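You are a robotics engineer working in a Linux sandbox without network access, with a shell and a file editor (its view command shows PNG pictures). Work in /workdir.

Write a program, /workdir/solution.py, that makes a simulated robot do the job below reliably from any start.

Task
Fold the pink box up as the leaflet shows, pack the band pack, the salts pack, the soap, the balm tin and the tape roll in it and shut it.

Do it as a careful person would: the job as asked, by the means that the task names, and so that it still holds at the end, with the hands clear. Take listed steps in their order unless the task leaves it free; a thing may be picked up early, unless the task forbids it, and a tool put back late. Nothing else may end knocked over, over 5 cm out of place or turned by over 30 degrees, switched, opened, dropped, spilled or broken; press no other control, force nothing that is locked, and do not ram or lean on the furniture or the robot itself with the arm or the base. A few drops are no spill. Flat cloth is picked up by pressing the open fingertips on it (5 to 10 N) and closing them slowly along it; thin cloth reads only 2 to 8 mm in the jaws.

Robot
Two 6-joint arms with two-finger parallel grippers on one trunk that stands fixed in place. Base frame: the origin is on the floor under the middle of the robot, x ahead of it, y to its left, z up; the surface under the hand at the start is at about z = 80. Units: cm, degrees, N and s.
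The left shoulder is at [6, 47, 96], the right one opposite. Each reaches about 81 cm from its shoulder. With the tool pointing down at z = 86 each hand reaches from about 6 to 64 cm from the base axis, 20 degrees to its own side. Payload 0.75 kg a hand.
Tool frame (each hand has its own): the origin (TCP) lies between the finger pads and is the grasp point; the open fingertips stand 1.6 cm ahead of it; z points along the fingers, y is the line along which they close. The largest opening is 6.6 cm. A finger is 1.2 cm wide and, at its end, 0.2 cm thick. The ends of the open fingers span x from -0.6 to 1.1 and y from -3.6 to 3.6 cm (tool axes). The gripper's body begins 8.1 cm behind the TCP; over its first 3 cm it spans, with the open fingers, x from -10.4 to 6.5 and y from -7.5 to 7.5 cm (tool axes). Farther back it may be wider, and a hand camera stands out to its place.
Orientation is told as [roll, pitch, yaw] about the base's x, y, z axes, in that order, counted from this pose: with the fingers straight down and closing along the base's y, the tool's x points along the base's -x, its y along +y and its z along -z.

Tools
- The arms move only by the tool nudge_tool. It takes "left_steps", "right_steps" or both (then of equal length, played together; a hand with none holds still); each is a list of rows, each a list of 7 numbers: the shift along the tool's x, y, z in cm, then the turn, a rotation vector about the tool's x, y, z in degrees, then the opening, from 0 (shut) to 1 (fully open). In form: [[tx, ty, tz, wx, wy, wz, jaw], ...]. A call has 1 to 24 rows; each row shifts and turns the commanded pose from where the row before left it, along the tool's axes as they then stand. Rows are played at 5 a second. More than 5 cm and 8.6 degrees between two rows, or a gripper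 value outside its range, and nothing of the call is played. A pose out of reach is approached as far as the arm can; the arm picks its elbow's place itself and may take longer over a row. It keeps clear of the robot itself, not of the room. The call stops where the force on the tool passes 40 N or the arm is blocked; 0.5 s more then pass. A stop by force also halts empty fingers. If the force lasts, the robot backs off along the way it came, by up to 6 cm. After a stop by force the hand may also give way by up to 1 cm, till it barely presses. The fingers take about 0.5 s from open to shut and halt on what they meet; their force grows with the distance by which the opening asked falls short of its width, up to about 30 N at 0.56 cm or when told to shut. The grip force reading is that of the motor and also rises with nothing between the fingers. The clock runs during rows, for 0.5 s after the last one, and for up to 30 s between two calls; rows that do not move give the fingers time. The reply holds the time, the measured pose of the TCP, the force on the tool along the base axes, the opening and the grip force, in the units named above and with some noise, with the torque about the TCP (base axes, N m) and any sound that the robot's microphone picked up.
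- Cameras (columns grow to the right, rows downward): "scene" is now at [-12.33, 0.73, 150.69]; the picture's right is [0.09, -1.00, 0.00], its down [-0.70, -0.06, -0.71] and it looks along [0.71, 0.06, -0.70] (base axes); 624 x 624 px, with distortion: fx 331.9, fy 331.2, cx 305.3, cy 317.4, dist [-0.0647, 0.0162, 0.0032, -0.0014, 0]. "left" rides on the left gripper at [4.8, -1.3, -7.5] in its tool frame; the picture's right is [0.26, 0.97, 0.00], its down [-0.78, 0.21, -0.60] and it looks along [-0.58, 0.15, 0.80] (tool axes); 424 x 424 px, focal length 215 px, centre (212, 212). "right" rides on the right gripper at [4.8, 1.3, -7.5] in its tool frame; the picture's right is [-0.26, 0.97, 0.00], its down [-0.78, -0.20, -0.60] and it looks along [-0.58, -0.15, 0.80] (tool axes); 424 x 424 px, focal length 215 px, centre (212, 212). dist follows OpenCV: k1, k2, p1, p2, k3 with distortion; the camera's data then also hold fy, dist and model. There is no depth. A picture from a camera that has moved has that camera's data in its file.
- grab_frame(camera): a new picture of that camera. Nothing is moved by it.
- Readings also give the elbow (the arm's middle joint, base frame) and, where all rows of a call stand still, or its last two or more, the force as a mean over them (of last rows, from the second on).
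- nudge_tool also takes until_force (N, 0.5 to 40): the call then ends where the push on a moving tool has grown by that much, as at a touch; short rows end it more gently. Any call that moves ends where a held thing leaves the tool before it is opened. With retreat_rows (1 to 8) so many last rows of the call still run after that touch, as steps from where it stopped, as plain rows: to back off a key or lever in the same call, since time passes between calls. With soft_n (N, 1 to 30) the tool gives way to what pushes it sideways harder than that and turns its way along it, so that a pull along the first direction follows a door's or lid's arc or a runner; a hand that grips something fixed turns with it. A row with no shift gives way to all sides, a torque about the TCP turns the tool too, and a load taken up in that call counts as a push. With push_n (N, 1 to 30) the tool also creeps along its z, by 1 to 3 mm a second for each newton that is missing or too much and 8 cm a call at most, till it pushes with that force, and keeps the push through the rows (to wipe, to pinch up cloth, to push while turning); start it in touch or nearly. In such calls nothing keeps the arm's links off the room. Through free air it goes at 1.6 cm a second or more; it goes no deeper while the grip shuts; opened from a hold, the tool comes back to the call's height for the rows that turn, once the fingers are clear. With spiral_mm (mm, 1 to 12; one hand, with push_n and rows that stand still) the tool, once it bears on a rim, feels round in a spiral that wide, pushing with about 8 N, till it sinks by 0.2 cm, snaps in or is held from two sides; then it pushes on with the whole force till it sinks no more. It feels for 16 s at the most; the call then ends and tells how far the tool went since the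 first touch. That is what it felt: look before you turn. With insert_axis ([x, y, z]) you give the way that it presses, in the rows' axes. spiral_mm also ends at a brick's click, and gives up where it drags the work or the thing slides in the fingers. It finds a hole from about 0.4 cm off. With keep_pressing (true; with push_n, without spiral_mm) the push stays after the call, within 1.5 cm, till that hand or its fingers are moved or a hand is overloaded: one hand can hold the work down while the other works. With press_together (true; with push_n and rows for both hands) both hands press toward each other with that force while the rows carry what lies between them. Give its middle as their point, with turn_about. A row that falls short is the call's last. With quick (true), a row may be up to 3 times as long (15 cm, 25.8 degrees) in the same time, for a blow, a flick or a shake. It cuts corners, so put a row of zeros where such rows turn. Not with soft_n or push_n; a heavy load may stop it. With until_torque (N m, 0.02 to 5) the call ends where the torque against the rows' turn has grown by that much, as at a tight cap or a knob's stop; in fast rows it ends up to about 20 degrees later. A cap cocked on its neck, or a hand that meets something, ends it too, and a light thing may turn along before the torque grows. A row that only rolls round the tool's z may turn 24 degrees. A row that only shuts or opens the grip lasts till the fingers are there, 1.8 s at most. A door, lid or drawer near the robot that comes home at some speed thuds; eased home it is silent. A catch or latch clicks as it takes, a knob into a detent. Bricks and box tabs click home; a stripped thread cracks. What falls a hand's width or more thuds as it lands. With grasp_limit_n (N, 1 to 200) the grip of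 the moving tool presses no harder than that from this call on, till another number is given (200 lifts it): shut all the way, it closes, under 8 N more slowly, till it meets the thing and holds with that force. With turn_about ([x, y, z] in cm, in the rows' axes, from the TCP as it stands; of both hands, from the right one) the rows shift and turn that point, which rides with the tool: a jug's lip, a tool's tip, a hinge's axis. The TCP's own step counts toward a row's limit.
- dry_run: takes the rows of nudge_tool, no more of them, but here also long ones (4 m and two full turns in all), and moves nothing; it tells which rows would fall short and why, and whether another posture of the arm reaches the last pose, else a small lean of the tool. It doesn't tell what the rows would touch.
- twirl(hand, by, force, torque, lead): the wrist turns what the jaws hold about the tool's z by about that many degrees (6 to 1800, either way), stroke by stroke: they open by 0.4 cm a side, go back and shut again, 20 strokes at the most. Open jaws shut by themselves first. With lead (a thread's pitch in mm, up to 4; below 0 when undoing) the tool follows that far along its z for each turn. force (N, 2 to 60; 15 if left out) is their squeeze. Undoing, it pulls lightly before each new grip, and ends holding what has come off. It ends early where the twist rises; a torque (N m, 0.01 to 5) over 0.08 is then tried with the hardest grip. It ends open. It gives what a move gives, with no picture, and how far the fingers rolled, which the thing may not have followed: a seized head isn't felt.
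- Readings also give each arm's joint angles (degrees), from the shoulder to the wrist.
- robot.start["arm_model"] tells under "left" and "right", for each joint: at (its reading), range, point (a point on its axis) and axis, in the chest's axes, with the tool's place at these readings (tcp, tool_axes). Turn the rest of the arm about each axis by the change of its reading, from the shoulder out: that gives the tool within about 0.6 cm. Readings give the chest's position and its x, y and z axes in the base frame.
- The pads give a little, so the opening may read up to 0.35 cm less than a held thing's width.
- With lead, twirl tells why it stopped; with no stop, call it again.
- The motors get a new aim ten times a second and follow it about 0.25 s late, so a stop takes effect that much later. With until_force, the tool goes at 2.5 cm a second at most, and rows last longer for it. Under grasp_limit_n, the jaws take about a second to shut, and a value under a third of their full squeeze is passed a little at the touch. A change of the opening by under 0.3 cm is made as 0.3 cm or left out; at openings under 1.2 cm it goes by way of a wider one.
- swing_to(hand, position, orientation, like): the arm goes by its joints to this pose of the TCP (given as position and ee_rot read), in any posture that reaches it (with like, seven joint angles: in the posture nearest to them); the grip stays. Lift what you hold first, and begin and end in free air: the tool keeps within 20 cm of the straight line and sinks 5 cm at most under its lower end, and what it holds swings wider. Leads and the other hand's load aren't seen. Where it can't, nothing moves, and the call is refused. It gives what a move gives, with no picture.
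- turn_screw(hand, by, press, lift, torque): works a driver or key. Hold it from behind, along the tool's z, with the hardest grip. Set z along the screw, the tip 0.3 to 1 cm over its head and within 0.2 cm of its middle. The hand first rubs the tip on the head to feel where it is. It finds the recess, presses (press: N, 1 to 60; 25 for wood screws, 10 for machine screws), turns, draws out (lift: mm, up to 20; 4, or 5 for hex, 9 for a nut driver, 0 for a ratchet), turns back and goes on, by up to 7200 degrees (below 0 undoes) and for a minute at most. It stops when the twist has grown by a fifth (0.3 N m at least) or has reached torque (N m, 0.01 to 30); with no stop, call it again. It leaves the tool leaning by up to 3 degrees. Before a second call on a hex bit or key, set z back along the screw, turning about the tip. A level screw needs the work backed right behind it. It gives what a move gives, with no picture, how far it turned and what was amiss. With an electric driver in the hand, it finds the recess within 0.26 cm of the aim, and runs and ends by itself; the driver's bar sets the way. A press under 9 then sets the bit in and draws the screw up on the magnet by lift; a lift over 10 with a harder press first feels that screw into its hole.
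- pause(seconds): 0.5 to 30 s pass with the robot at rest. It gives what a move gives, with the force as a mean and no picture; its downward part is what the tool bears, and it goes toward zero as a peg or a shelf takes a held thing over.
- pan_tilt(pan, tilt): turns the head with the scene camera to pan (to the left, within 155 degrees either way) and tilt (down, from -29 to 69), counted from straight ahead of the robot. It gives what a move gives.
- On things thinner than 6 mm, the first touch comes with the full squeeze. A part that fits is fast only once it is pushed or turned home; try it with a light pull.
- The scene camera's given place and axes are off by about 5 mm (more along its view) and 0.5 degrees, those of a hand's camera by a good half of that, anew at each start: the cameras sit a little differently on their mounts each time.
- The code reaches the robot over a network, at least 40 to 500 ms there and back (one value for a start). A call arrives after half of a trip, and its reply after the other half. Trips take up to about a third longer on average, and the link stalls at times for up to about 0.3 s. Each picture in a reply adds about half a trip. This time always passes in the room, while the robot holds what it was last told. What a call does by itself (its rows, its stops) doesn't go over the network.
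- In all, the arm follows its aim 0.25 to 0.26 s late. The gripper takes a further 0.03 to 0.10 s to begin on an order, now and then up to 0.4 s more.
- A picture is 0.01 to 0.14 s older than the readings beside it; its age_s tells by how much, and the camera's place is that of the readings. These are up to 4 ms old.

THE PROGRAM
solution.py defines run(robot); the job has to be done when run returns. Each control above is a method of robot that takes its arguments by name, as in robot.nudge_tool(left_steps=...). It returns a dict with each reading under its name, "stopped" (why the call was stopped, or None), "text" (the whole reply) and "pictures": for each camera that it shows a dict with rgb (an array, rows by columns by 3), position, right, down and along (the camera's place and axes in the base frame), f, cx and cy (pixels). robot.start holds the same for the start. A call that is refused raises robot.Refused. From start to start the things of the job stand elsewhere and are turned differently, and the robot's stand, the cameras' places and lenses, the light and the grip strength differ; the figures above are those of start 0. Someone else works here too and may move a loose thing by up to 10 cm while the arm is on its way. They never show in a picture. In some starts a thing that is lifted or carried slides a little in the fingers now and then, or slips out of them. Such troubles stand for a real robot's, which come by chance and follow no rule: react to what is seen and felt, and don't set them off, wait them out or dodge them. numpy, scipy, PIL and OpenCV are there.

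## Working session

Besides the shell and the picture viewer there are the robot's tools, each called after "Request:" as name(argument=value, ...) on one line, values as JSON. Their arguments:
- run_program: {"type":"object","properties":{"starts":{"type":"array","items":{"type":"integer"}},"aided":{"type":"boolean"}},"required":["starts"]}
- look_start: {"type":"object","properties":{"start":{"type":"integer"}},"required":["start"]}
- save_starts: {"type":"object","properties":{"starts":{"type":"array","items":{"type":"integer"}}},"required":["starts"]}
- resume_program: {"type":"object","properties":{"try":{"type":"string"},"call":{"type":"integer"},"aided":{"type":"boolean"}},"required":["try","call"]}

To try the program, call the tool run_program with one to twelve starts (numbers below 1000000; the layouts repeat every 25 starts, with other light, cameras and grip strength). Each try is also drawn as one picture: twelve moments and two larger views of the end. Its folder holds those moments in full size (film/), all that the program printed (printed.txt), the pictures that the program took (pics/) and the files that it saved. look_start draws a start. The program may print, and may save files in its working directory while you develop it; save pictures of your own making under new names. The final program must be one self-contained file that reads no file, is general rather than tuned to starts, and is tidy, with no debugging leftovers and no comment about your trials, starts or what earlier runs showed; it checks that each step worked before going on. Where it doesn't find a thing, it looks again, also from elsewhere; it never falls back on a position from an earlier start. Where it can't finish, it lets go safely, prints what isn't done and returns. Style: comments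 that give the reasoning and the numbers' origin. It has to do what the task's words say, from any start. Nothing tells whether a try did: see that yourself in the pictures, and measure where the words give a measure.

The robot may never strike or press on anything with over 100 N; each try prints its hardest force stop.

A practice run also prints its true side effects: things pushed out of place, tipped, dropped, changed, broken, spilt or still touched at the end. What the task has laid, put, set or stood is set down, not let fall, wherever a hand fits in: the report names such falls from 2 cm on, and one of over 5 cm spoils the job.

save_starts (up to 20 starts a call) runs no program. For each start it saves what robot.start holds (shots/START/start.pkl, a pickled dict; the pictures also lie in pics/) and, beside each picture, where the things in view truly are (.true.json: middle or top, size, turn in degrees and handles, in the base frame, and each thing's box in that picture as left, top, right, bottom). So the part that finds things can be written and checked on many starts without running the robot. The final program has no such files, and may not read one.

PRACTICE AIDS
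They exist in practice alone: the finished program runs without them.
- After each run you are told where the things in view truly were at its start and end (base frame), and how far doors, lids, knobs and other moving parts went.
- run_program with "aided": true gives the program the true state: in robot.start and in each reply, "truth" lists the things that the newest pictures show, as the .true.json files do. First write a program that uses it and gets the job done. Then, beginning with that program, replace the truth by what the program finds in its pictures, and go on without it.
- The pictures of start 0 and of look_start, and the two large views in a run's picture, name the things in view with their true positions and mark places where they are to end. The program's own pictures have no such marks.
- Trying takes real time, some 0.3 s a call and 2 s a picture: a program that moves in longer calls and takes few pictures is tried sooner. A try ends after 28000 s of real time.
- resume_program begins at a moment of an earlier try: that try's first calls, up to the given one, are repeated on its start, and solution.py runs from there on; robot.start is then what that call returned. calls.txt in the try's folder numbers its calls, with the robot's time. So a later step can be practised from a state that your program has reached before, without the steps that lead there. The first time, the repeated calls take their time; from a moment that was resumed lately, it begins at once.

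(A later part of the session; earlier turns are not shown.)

```bash
cd /workdir && ls && wc -l src/*.py && cat mk.sh last.sh lastn.sh && cat src/00_head.py src/10_arm.py
```

```text
dev.py
f.py
geo.py
idn.py
last.sh
lastn.sh
lay.py
mk.sh
mont.py
pics
plot.py
rect.py
rect2.py
runs
shots
solution.py
src
start0
t1.py
t2.py
v
   59 src/00_head.py
  254 src/10_arm.py
  108 src/20_model.py
  313 src/30_vision.py
   98 src/40_moves.py
  281 src/50_job.py
   22 src/dbg.py
   73 src/dev_job.py
   20 src/e1.py
   19 src/e2.py
   23 src/e3.py
   58 src/exp_base.py
   46 src/kin.py
   33 src/lib0.py
   24 src/x1.py
   30 src/x10.py
   45 src/x2.py
   34 src/x3.py
   12 src/x4.py
    6 src/x5.py
   25 src/x6.py
   19 src/x7.py
   36 src/x8.py
   11 src/x9.py
 1649 total
cd /workdir; cat src/[0-5]*.py src/dbg.py src/dev_job.py src/$1.py > solution.py
cd /workdir; d=$(ls -d runs/* | tail -1); echo $d; grep -v '^          *$' $d/printed.txt | cut -c1-260 | tail -${1:-60}; cp $d/sheet.png v/a.png 2>/dev/null
cd /workdir; for d in $(ls -d runs/* | tail -$1); do echo "#### $d"; grep -v '^          *$' $d/printed.txt | grep -E "${3:-.}" | cut -c1-220 | tail -${2:-60}; done
import math
import re

import cv2
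import numpy as np
from scipy.spatial.transform import Rotation

TABLE = 80.0            # height of the bench top, cm
OPEN = 6.6              # largest opening of the jaws, cm
TIP = np.array([0.3, 0.0, 1.6])         # midway between the fingertips, in tool axes
DOWN = np.diag([-1.0, 1.0, -1.0])       # tool axes at orientation [0, 0, 0]
X, Y, Z = np.eye(3)


class Trouble(Exception):
    """A step did not work and cannot be put right."""


# ---------------------------------------------------------------- geometry

def rot(v):
    """Rotation matrix of a rotation vector in radians."""
    a = math.sqrt(v[0] * v[0] + v[1] * v[1] + v[2] * v[2])
    if a < 1e-12:
        return np.eye(3)
    x, y, z = v[0] / a, v[1] / a, v[2] / a
    c, s = math.cos(a), math.sin(a)
    k = 1 - c
    return np.array([[c + x * x * k, x * y * k - z * s, x * z * k + y * s],
                     [x * y * k + z * s, c + y * y * k, y * z * k - x * s],
                     [x * z * k - y * s, y * z * k + x * s, c + z * z * k]])


def turn(axis, degrees):
    return rot(unit(axis) * math.radians(degrees))


def rotvec(R):
    return Rotation.from_matrix(R).as_rotvec()


def unit(v):
    v = np.asarray(v, float)
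    return v / np.linalg.norm(v)


def orthonormal(R):
    u, _, vt = np.linalg.svd(R)
    return u @ vt


def wrap(degrees, period=360.0):
    return (degrees + period / 2) % period - period / 2


def vec(*values):
    return np.array(values, float)


# ---------------------------------------------------------------- the arms

MOVING = [0, 1, 3, 4, 5, 6]     # the third of the seven listed joints is rigid
STIFFNESS = 100 * vec(140, 280, 240, 30, 50, 20)     # N cm a radian, from pressing on the bench


class Chain:
    """Kinematics of one arm, from robot.start["arm_model"]."""

    def __init__(self, model, chest):
        self.at = np.radians(np.array(model["at"])[MOVING])
        self.range = np.radians(np.array(model["range"])[MOVING])
        self.point = np.array(model["point"])[MOVING] + chest
        self.axis = np.array([unit(model["axis"][j]) for j in MOVING])
        self.tcp = np.array(model["tcp"]) + chest
        self.R = orthonormal(np.array(model["tool_axes"]).T)
        self.shoulder = self.point[1]

    def forward(self, q):
        """TCP, tool axes, joint axes and joint places at the joint angles q."""
        R, t = np.eye(3), np.zeros(3)
        axes, points = [], []
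        for a, p, d in zip(self.axis, self.point, q - self.at):
            axes.append(R @ a)
            points.append(R @ p + t)
            step = rot(a * d)
            R, t = R @ step, R @ (p - step @ p) + t
        return R @ self.tcp + t, R @ self.R, np.array(axes), np.array(points)

    def inverse(self, p, R, q):
        """Joint angles near q for a pose, and by how much they miss it (cm)."""
        q = q.copy()
        for _ in range(40):
            p1, R1, axes, points = self.forward(q)
            # A turn counts with the 20 cm from the wrist to the TCP.
            miss = np.r_[p - p1, 20 * rotvec(R @ R1.T)]
            if np.abs(miss).max() < 2e-3:
                break
            J = np.vstack([np.cross(axes, p1 - points).T, 20 * axes.T])
            d = np.linalg.solve(J.T @ J + 0.3 * np.eye(6), J.T @ miss)
            q = np.clip(q + d * min(1, 0.4 / (np.abs(d).max() + 1e-12)), *self.range.T)
        return q, float(np.linalg.norm(miss))


class Pose:
    """The place of the point midway between the fingertips, the tool's axes, the opening (cm).

    press (N) is the push down on the bench; squeeze (cm) is how far the opening that is
    asked for falls short of the true one.
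    """

    def __init__(self, tip, R, gap, press=0.0, squeeze=0.0):
        self.tip, self.R, self.gap = np.array(tip, float), R, gap
        self.press, self.squeeze = press, squeeze

    def but(self, shift=0.0, **changes):
        other = Pose(**dict(vars(self), **changes))
        other.tip += shift
        return other

    def toward(self, other, f):
        blend = {k: (1 - f) * v + f * getattr(other, k) for k, v in vars(self).items()}
        return Pose(**dict(blend, R=rot(f * rotvec(other.R @ self.R.T)) @ self.R))


class Arm:
    """One arm, driven in true coordinates.

    Two things stand between a command and the fingertips. Each joint trails its
    command by a dead band, which is learnt from the readings and added ahead of time.
    And the readings are off by a turn and a shift, which the hand camera measures.
    """

    def __init__(self, robot, name):
        self.robot, self.name = robot, name
        start = robot.start
        self.chain = Chain(start["arm_model"][name], np.array(start["chest position"]))
        self.take(start)
        self.command = self.chain.forward(self.q)[:2]
        self.q_command = self.q.copy()
        self.learnt = np.zeros((2, 6))
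        self.twist, self.offset = np.eye(3), np.zeros(3)    # true pose from read pose
        self.mount = np.zeros(3)        # the camera's true place less its given one, tool axes
        self.goal = self.pose()

    def take(self, reply):
        self.reply = reply
        self.read_p = np.array(reply[self.name + "_position"], float)
        self.read_R = Rotation.from_euler(
            "xyz", reply[self.name + "_ee_rot"], degrees=True).as_matrix() @ DOWN
        self.width = reply[self.name + "_grip_width"]
        rough = np.radians(np.array(reply[self.name + "_joint angles"])[MOVING])
        self.q = self.chain.inverse(self.read_p, self.read_R, rough)[0]

    def pose(self):
        R = self.twist @ self.read_R
        return Pose(self.read_p + self.offset + R @ TIP, R, self.width)

    def solve(self, pose, q):
        return self.chain.inverse(pose.tip - pose.R @ TIP - self.offset, self.twist.T @ pose.R, q)

    def load(self, pose, q):
        """Lead of the command over each joint that makes the pose's push."""
        tcp, R, axes, points = self.chain.forward(q)
        return -pose.press * np.cross(axes, tcp + R @ TIP - points)[:, 2] / STIFFNESS

    def band(self, q):
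        """Lead of the command over each joint as it moves down (row 0) or up (row 1).

        Measured in slow steps. The shoulder's friction grows with the arm's reach.
        """
        wrist = self.chain.forward(q)[3][4]
        reach = np.linalg.norm((wrist - self.chain.shoulder)[:2])
        lift = max(0.7, 1.4 + 0.06 * (reach - 38))
        return self.learnt + np.radians([[-0.2, -lift, -0.5, -0.35, -0.45, -0.3],
                                         [0.2, 0.6, 0.55, 0.35, 0.45, 0.3]])

    def plan(self, poses, speed):
        """Rows that lead through the poses; a row takes 0.2 s and speed is in cm/s."""
        path, last = [], self.goal
        for pose in poses:
            # A turn moves the wrist, 20 cm behind the tips, about 0.35 cm a degree.
            angle = math.degrees(np.linalg.norm(rotvec(pose.R @ last.R.T)))
            way = np.linalg.norm(pose.tip - last.tip)
            n = max(1, math.ceil(max(way, 0.2 * angle) / (0.2 * speed) - 0.01),
                    math.ceil(angle / 6.5), math.ceil(way / 3))
            path += [last.toward(pose, (i + 1) / n) for i in range(n)]
            last = pose
        rows, states = [], []
        # An arm that presses is bent out of the pose, and must not try to get back to it.
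        q = self.solve(self.goal, self.q)[0] if self.goal.press else self.q
        p0, R0 = self.command
        lead = self.q_command - q - self.load(self.goal, q)
        rising, turned = self.goal.press > 0 > lead[1], q[1]
        for pose in path:
            q1, miss = self.solve(pose, q)
            if miss > 0.1 or q1[2] < math.radians(12):
                raise Trouble("a pose is out of the %s arm's reach" % self.name)
            band = self.band(q1)
            moves = np.abs(q1 - q) > math.radians(0.05)
            lead = np.where(moves, np.where(q1 > q, band[1], band[0]), np.clip(lead, *band))
            if not -math.radians(0.25) < q1[1] - turned < math.radians(0.05):
                rising, turned = q1[1] < turned, q1[1]
            if pose.press > 0:
                # A shoulder at rest would swallow the push, and a rising one, given its
                # whole lead, would lift the fingertip off: both err toward pressing harder.
                lead[1] = band[0, 1] * max(0.25, 1 - pose.press / 13) if rising else band[1, 1]
            q_command = q1 + lead + self.load(pose, q1)
            q = np.where(moves, q1, q)
            p1, R1 = self.chain.forward(q_command)[:2]
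            spin = rotvec(R0.T @ R1)
            n = max(math.ceil(np.linalg.norm(p1 - p0) / 4.9),
                    math.ceil(math.degrees(np.linalg.norm(spin)) / 8.5), 1)
            for i in range(n):
                Ri = R0 @ rot(spin * i / n)
                rows.append([float(v) for v in (*(Ri.T @ (p1 - p0) / n), *np.degrees(spin / n),
                                                min(1.0, max(0.0, (pose.gap - pose.squeeze) / OPEN)))])
                states.append((q_command, pose))
            p0, R0 = p1, R1
        return rows, states

    def posture(self, pose):
        """Joint angles for a pose, with the elbow up and the wrist bent down."""
        q = np.radians([30.0, 25, 95, 0, 55, 30])
        level = Pose(pose.tip, DOWN, 0)
        pointing = rotvec(Rotation.align_vectors(pose.R[:, 2], -Z)[0].as_matrix())
        for f in (0.0, 0.35, 0.7, 1.0):
            q = self.solve(level.but(R=rot(f * pointing) @ DOWN), q)[0]
        _, R, axes, _ = self.chain.forward(q)
        q[5] = math.radians(wrap(math.degrees(q[5] + rotvec(self.twist.T @ pose.R @ R.T) @ axes[5])))
        return self.solve(pose, q)

    def ease(self, poses):
        """Degrees left to the nearest awkward posture along a path; below 0 it is no good.

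        Awkward are a joint's stop, an elbow near straight and a wrist near straight,
        where the forearm and the hand would have to spin against each other.
        """
        q, miss = self.posture(poses[0])
        least = math.inf
        for pose in poses:
            q, miss = self.solve(pose, q)
            if miss > 0.1:
                return -90 - miss
            a, (low, high) = np.degrees(q), np.degrees(self.chain.range.T)
            least = min(least, (a - low).min() - 6, (high - a).min() - 6, a[2] - 22, abs(a[4]) - 14)
        return least

    def travel(self, pose, over, speed=22.0):
        """Go to a pose through free air, with the fingertips at the height over or higher."""
        start = self.goal.but(press=0.0, squeeze=0.0)
        up, down = (p.but(Z * max(0.0, over - p.tip[2])) for p in (start, pose))
        q0, (q1, miss) = self.solve(up, self.q)[0], self.posture(down)
        if miss > 0.1:
            raise Trouble("a pose is out of the %s arm's reach" % self.name)
        # The joints are blended, so that the hand rolls the way its stops allow.
        n = 1 + int(np.abs(q1 - q0).max() / math.radians(20))
        path = [up] if up.tip[2] > start.tip[2] + 0.2 else []
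        for f in np.arange(1, n + 1) / n:
            R = self.twist @ self.chain.forward(q0 + f * (q1 - q0))[1]
            path.append(up.toward(down, f).but(R=R))
        if down.tip[2] > pose.tip[2] + 0.2:
            path.append(pose)
        if not self.move(*path, speed=speed):
            raise Trouble("the %s arm met something on its way" % self.name)

    def move(self, *poses, speed=12.0, rest=0, carrying=False, **options):
        """Go through the poses; rest adds so many rows that stand still.

        Returns whether it got through. The robot also stops when a grip goes slack,
        which matters only while it is carrying something.
        """
        rows, states = self.plan(poses, speed)
        rows += [[0.0] * 6 + rows[-1][6:]] * rest
        states += states[-1:] * rest
        for i in range(0, len(rows), 24):
            self.take(self.robot.nudge_tool(**{self.name + "_steps": rows[i:i + 24]}, **options))
            self.q_command, self.goal = states[min(i + 24, len(rows)) - 1]
            self.command = self.chain.forward(self.q_command)[:2]
            stopped = self.reply["stopped"]
            if stopped or "out of reach" in self.reply["text"]:
                # The robot has dropped its command and holds where it is.
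                self.q_command = self.q.copy()
                self.command = self.chain.forward(self.q)[:2]
                self.goal = self.pose().but(gap=self.goal.gap)
                slack = re.search(r"row (\d+).*left the tool", stopped or "")
                if carrying or not slack:
                    return False
                left_over = [pose for _, pose in states[i + int(slack.group(1)) - 1:]]
                return self.move(*left_over, speed=speed, **options)
        return True

    def settle(self, within=0.08, tries=4):
        """Close in on the goal in free air, and learn the dead bands on the way."""
        for _ in range(tries):
            now = self.pose()
            angle = np.linalg.norm(rotvec(self.goal.R @ now.R.T))
            if np.linalg.norm(now.tip - self.goal.tip) + 3 * angle < within + 0.02:
                return
            before = self.q
            wanted = self.solve(self.goal, before)[0] - before
            self.move(self.goal)
            band, lead = self.band(self.q), self.q_command - self.q
            for j in np.flatnonzero(np.abs(wanted) > math.radians(0.05)):
                side = int(wanted[j] > 0)
                self.learnt[side, j] += 0.7 * np.clip(lead[j] - band[side, j], -0.01, 0.01)

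    def wait(self, seconds):
        self.take(self.robot.pause(seconds=seconds))

    def grip(self, gap, **options):
        return self.move(self.goal.but(gap=gap), **options)
```

```bash
cd /workdir && cat src/20_model.py src/30_vision.py
```

```text
# ---------------------------------------------------------------- the blank

# The blank in its own frame, in cm, measured on pictures of it: the origin is under the
# middle of the floor, y points to the lid and x along the front wall. Panels that come
# in pairs end in "-" or "+" after the sign of their x.
CARD = 0.3
HALF_X, FRONT_Y, BACK_Y = 11.15, -8.17, 8.15        # the creases round the floor
WALL = 4.9
EAR_Y, TOP_Y, INNER_Y, INNER_END = 7.83, -13.07, -13.73, -18.5
LID_Y, LID_X, FLAP_Y, FLAP_END, WING_END = 13.06, 10.78, 28.35, 32.4, 14.9


class Panel:
    """A stiff panel. Its outline starts with the two ends of its crease."""

    def __init__(self, parent, outline, joined=(), marks=()):
        self.parent, self.outline = parent, np.array(outline, float)
        a, b = self.outline[:2]
        along = unit(b - a)
        out = vec(-along[1], along[0])
        if out @ (self.outline.mean(0) - a) < 0:
            out = -out
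        self.pivot = vec(*(a + b) / 2, CARD / 2)
        self.out = vec(*out, 0)
        self.axis = np.cross(self.out, Z)       # a positive angle lifts the panel
        self.length = ((self.outline - a) @ out).max()
        self.hull = cv2.convexHull(self.outline.astype(np.float32))[:, 0].astype(float)
        # Cut edges and creases, each as two ends and the direction away from the card.
        self.cuts, self.creases = [], []
        for i, a in enumerate(self.outline):
            b = self.outline[(i + 1) % len(self.outline)]
            n = unit(vec(b[1] - a[1], a[0] - b[0]))
            if n @ (a - self.outline.mean(0)) < 0:
                n = -n
            if i == 0 and parent:
                self.creases.append((a, b, n))
            elif i not in joined:
                self.cuts.append((a, b, n))
        self.cuts += [tuple(np.array(v, float) for v in mark) for mark in marks]


def make_panels():
    def across(x0, y0, x1, y1):
        return [(-x0, y0), (x0, y0), (x1, y1), (-x1, y1)]

    slots = [mark for s in (-1, 1) for mark in (
        ((4.25 * s, -7.37), (7.85 * s, -7.37), (0, -1)),
        ((4.25 * s, -7.82), (7.85 * s, -7.82), (0, 1)))]
    panels = {
        "floor": Panel(None, across(HALF_X, FRONT_Y, HALF_X, BACK_Y), range(4), slots),
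        "front": Panel("floor", across(11.28, FRONT_Y, 11.28, TOP_Y), [2]),
        "top": Panel("front", across(10.8, TOP_Y, 10.78, INNER_Y), [2]),
        "inner": Panel("top", across(10.78, INNER_Y, 10.55, INNER_END), [2], [
            ((x0, y), (x1, y), (0, -1)) for x0, x1, y in (
                (-10.5, -7.9, INNER_END), (-7.5, -4.6, -18.8), (-4.2, 4.2, INNER_END),
                (4.6, 7.5, -18.8), (7.9, 10.5, INNER_END))]),
        "back": Panel("floor", across(11.25, BACK_Y, 11.25, LID_Y), [2]),
        "lid": Panel("back", across(LID_X, LID_Y, LID_X, FLAP_Y), range(4)),
        "flap": Panel("lid", across(10.35, FLAP_Y, 9.2, FLAP_END))}
    for s, tag in ((-1, "-"), (1, "+")):
        def mirrored(*points):
            return [(s * x, y) for x, y in points]
        panels["side" + tag] = Panel("floor", mirrored(
            (HALF_X, -EAR_Y), (HALF_X, EAR_Y), (16.07, EAR_Y), (16.07, -EAR_Y)), [1, 3])
        panels["front ear" + tag] = Panel("side" + tag, mirrored(
            (11.42, -EAR_Y), (15.95, -EAR_Y), (15.9, -11.9), (14.9, -13.85), (11.42, -13.85)))
        panels["back ear" + tag] = Panel("side" + tag, mirrored(
            (11.5, EAR_Y), (15.95, EAR_Y), (15.9, 11.5), (14.95, 13.4), (11.5, 13.4)))
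        panels["wing" + tag] = Panel("lid", mirrored(
            (LID_X, 13.55), (LID_X, 27.6), (WING_END, 26.1), (WING_END, 18.3), (13.9, 16.0),
            (12.6, 14.45)))
    return panels


PANELS = make_panels()
HINGES = [name for name in PANELS if name != "floor"]


class Box:
    """Where the blank lies and how far each crease is folded (degrees)."""

    def __init__(self, x, y, yaw):
        self.p, self.R = vec(x, y, TABLE), turn(Z, yaw)
        self.angle = dict.fromkeys(HINGES, 0.0)

    def copy(self, **angles):
        other = Box(0, 0, 0)
        other.p, other.R, other.angle = self.p.copy(), self.R.copy(), dict(self.angle, **angles)
        return other

    @property
    def yaw(self):
        return math.degrees(math.atan2(self.R[1, 0], self.R[0, 0]))

    def at(self, x, y, z=0.0):
        return self.p + self.R @ vec(x, y, z)

    def frames(self):
        """For each panel the turn and shift that take its flat points to the base frame."""
        frames = {"floor": (self.R, self.p)}
        for name in HINGES:
            panel = PANELS[name]
            R, t = frames[panel.parent]
            fold = turn(panel.axis, self.angle[name])
            frames[name] = (R @ fold, R @ (panel.pivot - fold @ panel.pivot) + t)
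        return frames


# ---------------------------------------------------------------- pictures

def sample(image, uv):
    """Bilinear lookup at pixel coordinates of any shape."""
    flat = np.ascontiguousarray(uv, np.float32).reshape(-1, uv.shape[-2], 2)
    out = cv2.remap(image, flat, None, cv2.INTER_LINEAR, borderMode=cv2.BORDER_REPLICATE)
    return out.reshape(uv.shape[:-1] + image.shape[2:])


def disc(radius):
    return cv2.getStructuringElement(cv2.MORPH_ELLIPSE, (2 * radius + 1,) * 2)


class View:
    """A picture with the best guess of where its camera truly was."""

    def __init__(self, picture, arm=None):
        self.arm, self.rgb = arm, np.asarray(picture["rgb"])
        self.f = vec(picture["f"], picture.get("fy", picture["f"]))
        self.centre = vec(picture["cx"], picture["cy"]) - 0.5
        self.dist = np.array(picture.get("dist", np.zeros(5)), float)
        self.p = np.array(picture["position"], float)
        self.R = orthonormal(np.array([picture[k] for k in ("right", "down", "along")]).T)
        self.pivot = self.p
        if arm:
            self.read = arm.read_p, arm.read_R
            lever = self.p - arm.read_p + arm.read_R @ arm.mount
            self.pivot = arm.read_p + arm.offset
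            self.p, self.R = self.pivot + arm.twist @ lever, arm.twist @ self.R
        self.given = self.p, self.R
        # Logarithms make the contrasts independent of exposure and colour cast.
        log = np.log(cv2.GaussianBlur(self.rgb.astype(np.float32), (0, 0), 0.8) + 12)
        self.log = log
        self.light = log.mean(2)
        self.pink = log[..., 0] + log[..., 2] - 2 * log[..., 1]
        # The robot is nearly black: broad dark patches may hide anything.
        bright = np.percentile(self.rgb.max(2), 90)
        dark = (cv2.blur(self.rgb.max(2), (3, 3)) < 0.42 * bright) & (self.pink < 0.22)
        self.dark = cv2.morphologyEx(dark.astype(np.uint8), cv2.MORPH_OPEN, disc(3))
        self.hidden = cv2.dilate(self.dark, disc(4))
        if arm:
            pose = arm.pose()
            for s in (-1, 1):
                tip = pose.tip + pose.R @ vec(0, s * pose.gap / 2, -0.2)
                cv2.circle(self.hidden, tuple(int(v) for v in self.project(tip)), 16, 1, -1)

    def depth(self, points):
        return (points - self.p) @ self.R[:, 2]

    def project(self, points):
        c = (points - self.p) @ self.R
        xy = np.clip(c[..., :2] / np.maximum(c[..., 2:], 1e-3), -2, 2)
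        if self.dist.any():
            k1, k2, p1, p2, k3 = self.dist
            x, y = xy[..., 0], xy[..., 1]
            r2 = x * x + y * y
            k = 1 + r2 * (k1 + r2 * (k2 + r2 * k3))
            xy = np.stack([x * k + 2 * p1 * x * y + p2 * (r2 + 2 * x * x),
                           y * k + 2 * p2 * x * y + p1 * (r2 + 2 * y * y)], -1)
        return xy * self.f + self.centre

    def rays(self, uv):
        K = np.array([[self.f[0], 0, self.centre[0]], [0, self.f[1], self.centre[1]], [0, 0, 1]])
        xy = cv2.undistortPoints(np.array(uv, float).reshape(-1, 1, 2), K, self.dist)[:, 0]
        return np.c_[xy, np.ones(len(xy))] @ self.R.T

    def inside(self, uv, margin=3):
        return ((uv > margin) & (uv < vec(*self.light.shape[::-1]) - 1 - margin)).all(-1)

    def shift(self, spin, move):
        """Correct the camera's pose by a turn about its pivot and a shift."""
        R = rot(spin)
        self.p, self.R = self.pivot + move + R @ (self.p - self.pivot), R @ self.R
        self.pivot = self.pivot + move

    def correction(self):
        """Turn and shift of the camera since the picture was taken."""
        p, R = self.given
        spin = self.R @ R.T
        return rotvec(spin), self.p - p - (np.eye(3) - spin.T) @ (self.p - self.pivot)

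    def from_above(self, image, xs, ys, z):
        """The image laid on a level grid, and which cells it shows."""
        grid = np.stack([*np.meshgrid(xs, ys), np.full((len(ys), len(xs)), z)], -1)
        uv = self.project(grid)
        return sample(image, uv), self.inside(uv) & (self.depth(grid) > 2)


def find_mount(view):
    """The hand camera's offset on its mount, from where it sees the open fingertips.

    The outlines are those of the fingers in the left camera; the right one is its mirror.
    """
    arm = view.arm
    outlines = ([(104, 151.3), (139.2, 148.2), (137.3, 169.5), (118.3, 203.5)],
                [(277.5, 242.6), (271.5, 200.6), (279.6, 183.6), (312.6, 202.6)])
    light = view.light if arm.name == "left" else view.light[:, ::-1].copy()
    shifts = np.stack(np.meshgrid(*[np.arange(-16, 16.1, 0.5)] * 2), -1)
    across, targets = [], []
    for side, outline in zip((-1, 1), np.array(outlines)):
        score = 0.0
        for a, b in zip(outline[:-1], outline[1:]):
            n = unit(vec(b[1] - a[1], a[0] - b[0]))
            uv = shifts[:, :, None] + np.linspace(a, b, 14)[2:-2]
            score = score + (sample(light, uv + n) - sample(light, uv - n)).mean(-1)
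        uv = outline[1:3].mean(0) + shifts.reshape(-1, 2)[score.argmax()]
        if arm.name == "right":
            uv[0], side = light.shape[1] - 1 - uv[0], -side
        ray = unit(view.rays(uv)[0])
        pose = arm.pose()
        across.append(np.eye(3) - np.outer(ray, ray))
        targets.append(across[-1] @ (pose.tip + side * pose.gap / 2 * pose.R[:, 1] - view.p))
    move = np.linalg.lstsq(np.vstack(across), np.concatenate(targets), rcond=None)[0]
    return arm.mount + arm.pose().R.T @ move


def find_blank(view):
    """The flat blank in a scene picture: its outline is slid and turned over the pink."""
    cell = 0.5
    xs, ys = np.arange(-10, 110, cell), np.arange(-50, 100, cell)
    pink, seen = view.from_above(view.pink, xs, ys, TABLE)
    seen &= view.from_above(view.dark, xs, ys, TABLE)[0] == 0
    # The card reads about 0.35 and the bench about -0.15.
    vote = (np.clip((pink - 0.1) / 0.15, -1, 1) * seen).astype(np.float32)
    best = (-np.inf,)
    for yaw in range(-180, 180, 3):
        shape = np.zeros((145, 145), np.uint8)
        for panel in PANELS.values():
            corners = panel.outline @ turn(Z, yaw)[:2, :2].T / cell + 72
            cv2.fillPoly(shape, [np.round(corners * 16).astype(np.int32)], 1, shift=4)
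        template = 2.0 * shape - cv2.dilate(shape, disc(5))
        _, score, _, (i, j) = cv2.minMaxLoc(
            cv2.matchTemplate(vote, template.astype(np.float32), cv2.TM_CCORR))
        best = max(best, (score / np.abs(template).sum(), xs[i + 72], ys[j + 72], yaw))
    return Box(*best[1:]), best[0]


# ---------------------------------------------------------------- fitting the model

def edge_samples():
    """Points along the cut edges and creases: panel, place, direction, normal, is crease."""
    rows = []
    for name, panel in PANELS.items():
        for crease, edges in enumerate((panel.cuts, panel.creases)):
            for a, b, n in edges:
                length = np.linalg.norm(b - a)
                count = max(1, round(length / (1.4 if length > 8 else 0.8)))
                rows += [(list(PANELS).index(name), *(a + (b - a) * (i + 0.5) / count),
                          *unit(b - a), *n, crease) for i in range(count) if length > 1]
    return np.array(rows)


SAMPLES = edge_samples()
OWNER, IS_CREASE = SAMPLES[:, 0].astype(int), SAMPLES[:, 7] > 0


def lineage(name):
    return [] if name == "floor" else [name] + lineage(PANELS[name].parent)


MOVED_BY = np.array([[hinge in lineage(name) for hinge in HINGES] for name in PANELS])


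def covered(points, owner, eye, frames):
    """Which points another panel hides from the eye."""
    out = np.zeros(len(points), bool)
    for k, (name, panel) in enumerate(PANELS.items()):
        R, t = frames[name]
        e, local = (eye - t) @ R, (points - t) @ R
        face = CARD if e[2] > CARD / 2 else 0.0
        behind = (face - local[:, 2]) * np.sign(e[2] - face) > 0.12
        f = (e[2] - face) / np.where(behind, e[2] - local[:, 2], 1.0)
        hit = e[:2] + f[:, None] * (local[:, :2] - e[:2])
        sides = np.roll(panel.hull, -1, 0) - panel.hull
        d = hit[:, None] - panel.hull
        within = (sides[:, 0] * d[..., 1] - sides[:, 1] * d[..., 0]) / np.hypot(*sides.T)
        out |= behind & (within.min(1) > -0.05) & (owner != k)
    return out


class Edges:
    """The model's edges as one view should see them."""

    def __init__(self, view, box, only=None):
        frames = box.frames()
        Rs = np.array([frames[name][0] for name in PANELS])[OWNER]
        ts = np.array([frames[name][1] for name in PANELS])[OWNER]
        flat = np.c_[SAMPLES[:, 1:3], np.full(len(SAMPLES), CARD / 2)]
        middle = np.einsum("nij,nj->ni", Rs, flat) + ts
        facing = np.einsum("ni,ni->n", view.p - middle, Rs[:, :, 2])
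        # What shows is the outline of the face that is turned to the camera.
        points = middle + np.sign(facing)[:, None] * CARD / 2 * Rs[:, :, 2]
        uv = view.project(points)
        along = view.project(points + 0.05 * np.einsum("nij,nj->ni", Rs[:, :, :2], SAMPLES[:, 3:5]))
        out = view.project(points + 0.05 * np.einsum("nij,nj->ni", Rs[:, :, :2], SAMPLES[:, 5:7]))
        along, out = (along - uv) / 0.05, (out - uv) / 0.05
        stretch = np.linalg.norm(along, axis=1)
        along /= stretch[:, None] + 1e-9
        normal = np.c_[along[:, 1], -along[:, 0]]
        scale = (normal * out).sum(1)           # pixels a cm, across the edge
        normal *= np.sign(scale)[:, None]
        angles = np.array([box.angle.get(name, 0.0) for name in PANELS])[OWNER]
        keep = view.inside(uv) & (view.depth(points) > 3) & (stretch > 1.2)
        keep &= ~IS_CREASE | ((facing > 0) & (np.abs(angles) < 100) & (np.abs(scale) > 2))
        if only is not None:
            keep &= only[OWNER]
        keep[keep] = ~covered(points[keep], OWNER[keep], view.p, frames)
        self.view, self.frames, self.index = view, frames, np.flatnonzero(keep)
        self.owner, self.crease, self.scale = OWNER[keep], IS_CREASE[keep], np.abs(scale[keep])
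        self.points, self.uv = points[keep], uv[keep]
        self.along, self.normal, self.angle = along[keep], normal[keep], angles[keep]

    def response(self, offsets):
        """How much the picture looks like each edge (0 to 1), at offsets across it."""
        view = self.view
        uv = self.uv[:, None] + offsets[None, :, None] * self.normal[:, None]
        n, t = self.normal[:, None], self.along[:, None]

        def strip(image, across):
            return sum(sample(image, uv + across * n + k * t) for k in (-2.0, 0.0, 2.0)) / 3

        # A cut edge has card on its inner side and something else, or other light, beyond.
        pink_in, pink_out = strip(view.pink, -1.3), strip(view.pink, 1.3)
        step = strip(view.light, -1.1) - strip(view.light, 1.1)
        cut = (np.maximum(pink_in - pink_out, 0) / 0.25 + np.abs(step) / 0.12)
        cut *= np.clip((strip(view.pink, -2.5) - 0.05) / 0.15, 0, 1)
        # A crease is a faint dark band about half a centimetre wide.
        half = np.clip(0.42 * self.scale, 2, 9)[:, None, None]
        band = (strip(view.light, -half) + strip(view.light, half)) / 2 - strip(view.light, 0)
        fold = np.maximum(band, 0) / 0.03 * (np.minimum(pink_in, pink_out) > 0.15)
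        value = np.where(self.crease[:, None], fold, cut)
        known = view.inside(uv) & (sample(view.hidden, uv) == 0)
        return value / (1 + value) * known, known

    def by_motion(self):
        """Pixels across each edge for a cm of motion of its point, along the base axes."""
        return np.stack([((self.view.project(self.points + 0.01 * e) - self.uv)
                          * self.normal).sum(1) / 0.01 for e in np.eye(3)], 1)


def fit(views, box, loose=None, slide=0.5, spin=1.5, lift=0.0, reach=(12, 7, 4, 2.5, 2.5)):
    """Move the model, and correct the cameras, till its edges lie on those of the pictures.

    loose gives the creases that may have changed, each with its spread in degrees; slide
    (cm), spin and lift (degrees) are the spreads of the box's pose. Returns the new box,
    with box.found, the share of each panel's edges in view that was found, and
    box.spread, what is left of the creases' spreads.
    """
    loose = loose or {}
    before, box = box, box.copy()
    free = [h for h in HINGES if h in loose]
    spreads = [[math.radians(lift) + 1e-5] * 2 + [math.radians(spin) + 1e-5]
               + [slide + 1e-4] * 2 + [0.2 * lift + 1e-4], np.radians([loose[h] for h in free])]
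    spreads = np.concatenate(spreads + [view.spread for view in views])
    first = 6 + len(free)
    for width in reach:
        offsets = np.linspace(-width, width, int(min(61, 6 * width + 1)) | 1)
        rows, misses, weights, owners = [], [], [], []
        for k, view in enumerate(views):
            edges = Edges(view, box)
            if not len(edges.uv):
                continue
            value, known = edges.response(offsets)
            peak = np.zeros_like(known)
            peak[:, 1:-1] = ((value[:, 1:-1] >= value[:, :-2]) & (value[:, 1:-1] > value[:, 2:])
                             & known[:, :-2] & known[:, 2:])
            liked = value * peak * np.exp(-0.5 * (offsets / width) ** 2)
            best, i = liked.argmax(1), np.arange(len(value))
            a, b, c = (value[i, np.clip(best + d, 0, len(offsets) - 1)] for d in (-1, 0, 1))
            fine = np.clip(0.5 * (a - c) / np.minimum(a - 2 * b + c, -1e-6), -0.5, 0.5)
            weight = np.clip((b * peak[i, best] - 0.25) / 0.3, 0, 1)
            weight *= np.where(edges.crease, np.where(np.abs(edges.angle) < 20, 0.5, 0.15), 1.0)
            g = edges.by_motion()
            J = np.zeros((len(g), len(spreads)))
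            J[:, :3], J[:, 3:6] = np.cross(edges.points - box.p, g), g
            for j, hinge in enumerate(free):
                R, t = edges.frames[hinge]
                panel = PANELS[hinge]
                J[:, 6 + j] = (np.cross(edges.points - R @ panel.pivot - t, g) @ (R @ panel.axis)
                               * MOVED_BY[edges.owner, HINGES.index(hinge)])
            J[:, first + 6 * k:first + 6 * k + 6] = -np.c_[np.cross(edges.points - view.pivot, g), g]
            shown = known[:, len(offsets) // 2] | (weight > 0)
            rows.append(J[shown])
            misses.append((offsets[best] + fine * (offsets[1] - offsets[0]))[shown])
            weights.append(weight[shown])
            owners.append(np.where(edges.crease, -1, edges.owner)[shown])
        if not rows:
            raise Trouble("the box is out of sight")
        J, miss, weight, owner = (np.concatenate(v) for v in (rows, misses, weights, owners))
        gone = np.concatenate([rotvec(box.R @ before.R.T), box.p - before.p,
                               np.radians([box.angle[h] - before.angle[h] for h in free])]
                              + [np.concatenate(view.correction()) for view in views])
        d = np.zeros(len(spreads))
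        for tight in (1.0, 0.7, 0.5, 0.35, 0.3, 0.3):
            # Neighbouring samples err alike, so each counts as if it were 2 px off.
            w = weight / (1 + ((miss - J @ d) / (tight * width)) ** 2) ** 2 / max(2, width / 3) ** 2
            H = (J.T * w) @ J + np.diag(spreads ** -2.0)
            d = np.linalg.solve(H, (J.T * w) @ miss - gone / spreads ** 2)
        box.R, box.p = rot(d[:3]) @ box.R, box.p + d[3:6]
        for j, hinge in enumerate(free):
            box.angle[hinge] += math.degrees(d[6 + j])
        for k, view in enumerate(views):
            view.shift(*d[first + 6 * k:first + 6 * k + 6].reshape(2, 3))
    good = (weight > 0) & (np.abs(miss - J @ d) < 1.5)
    box.found = {name: (int(good[owner == k].sum()), int((owner == k).sum()))
                 for k, name in enumerate(PANELS)}
    box.quality = float(good.mean()) if len(good) else 0.0
    box.count = int(good.sum())
    left = np.degrees(np.sqrt(np.diag(np.linalg.inv(H))))
    box.spread = dict(zip(free, left[6:first]))
    return box
```

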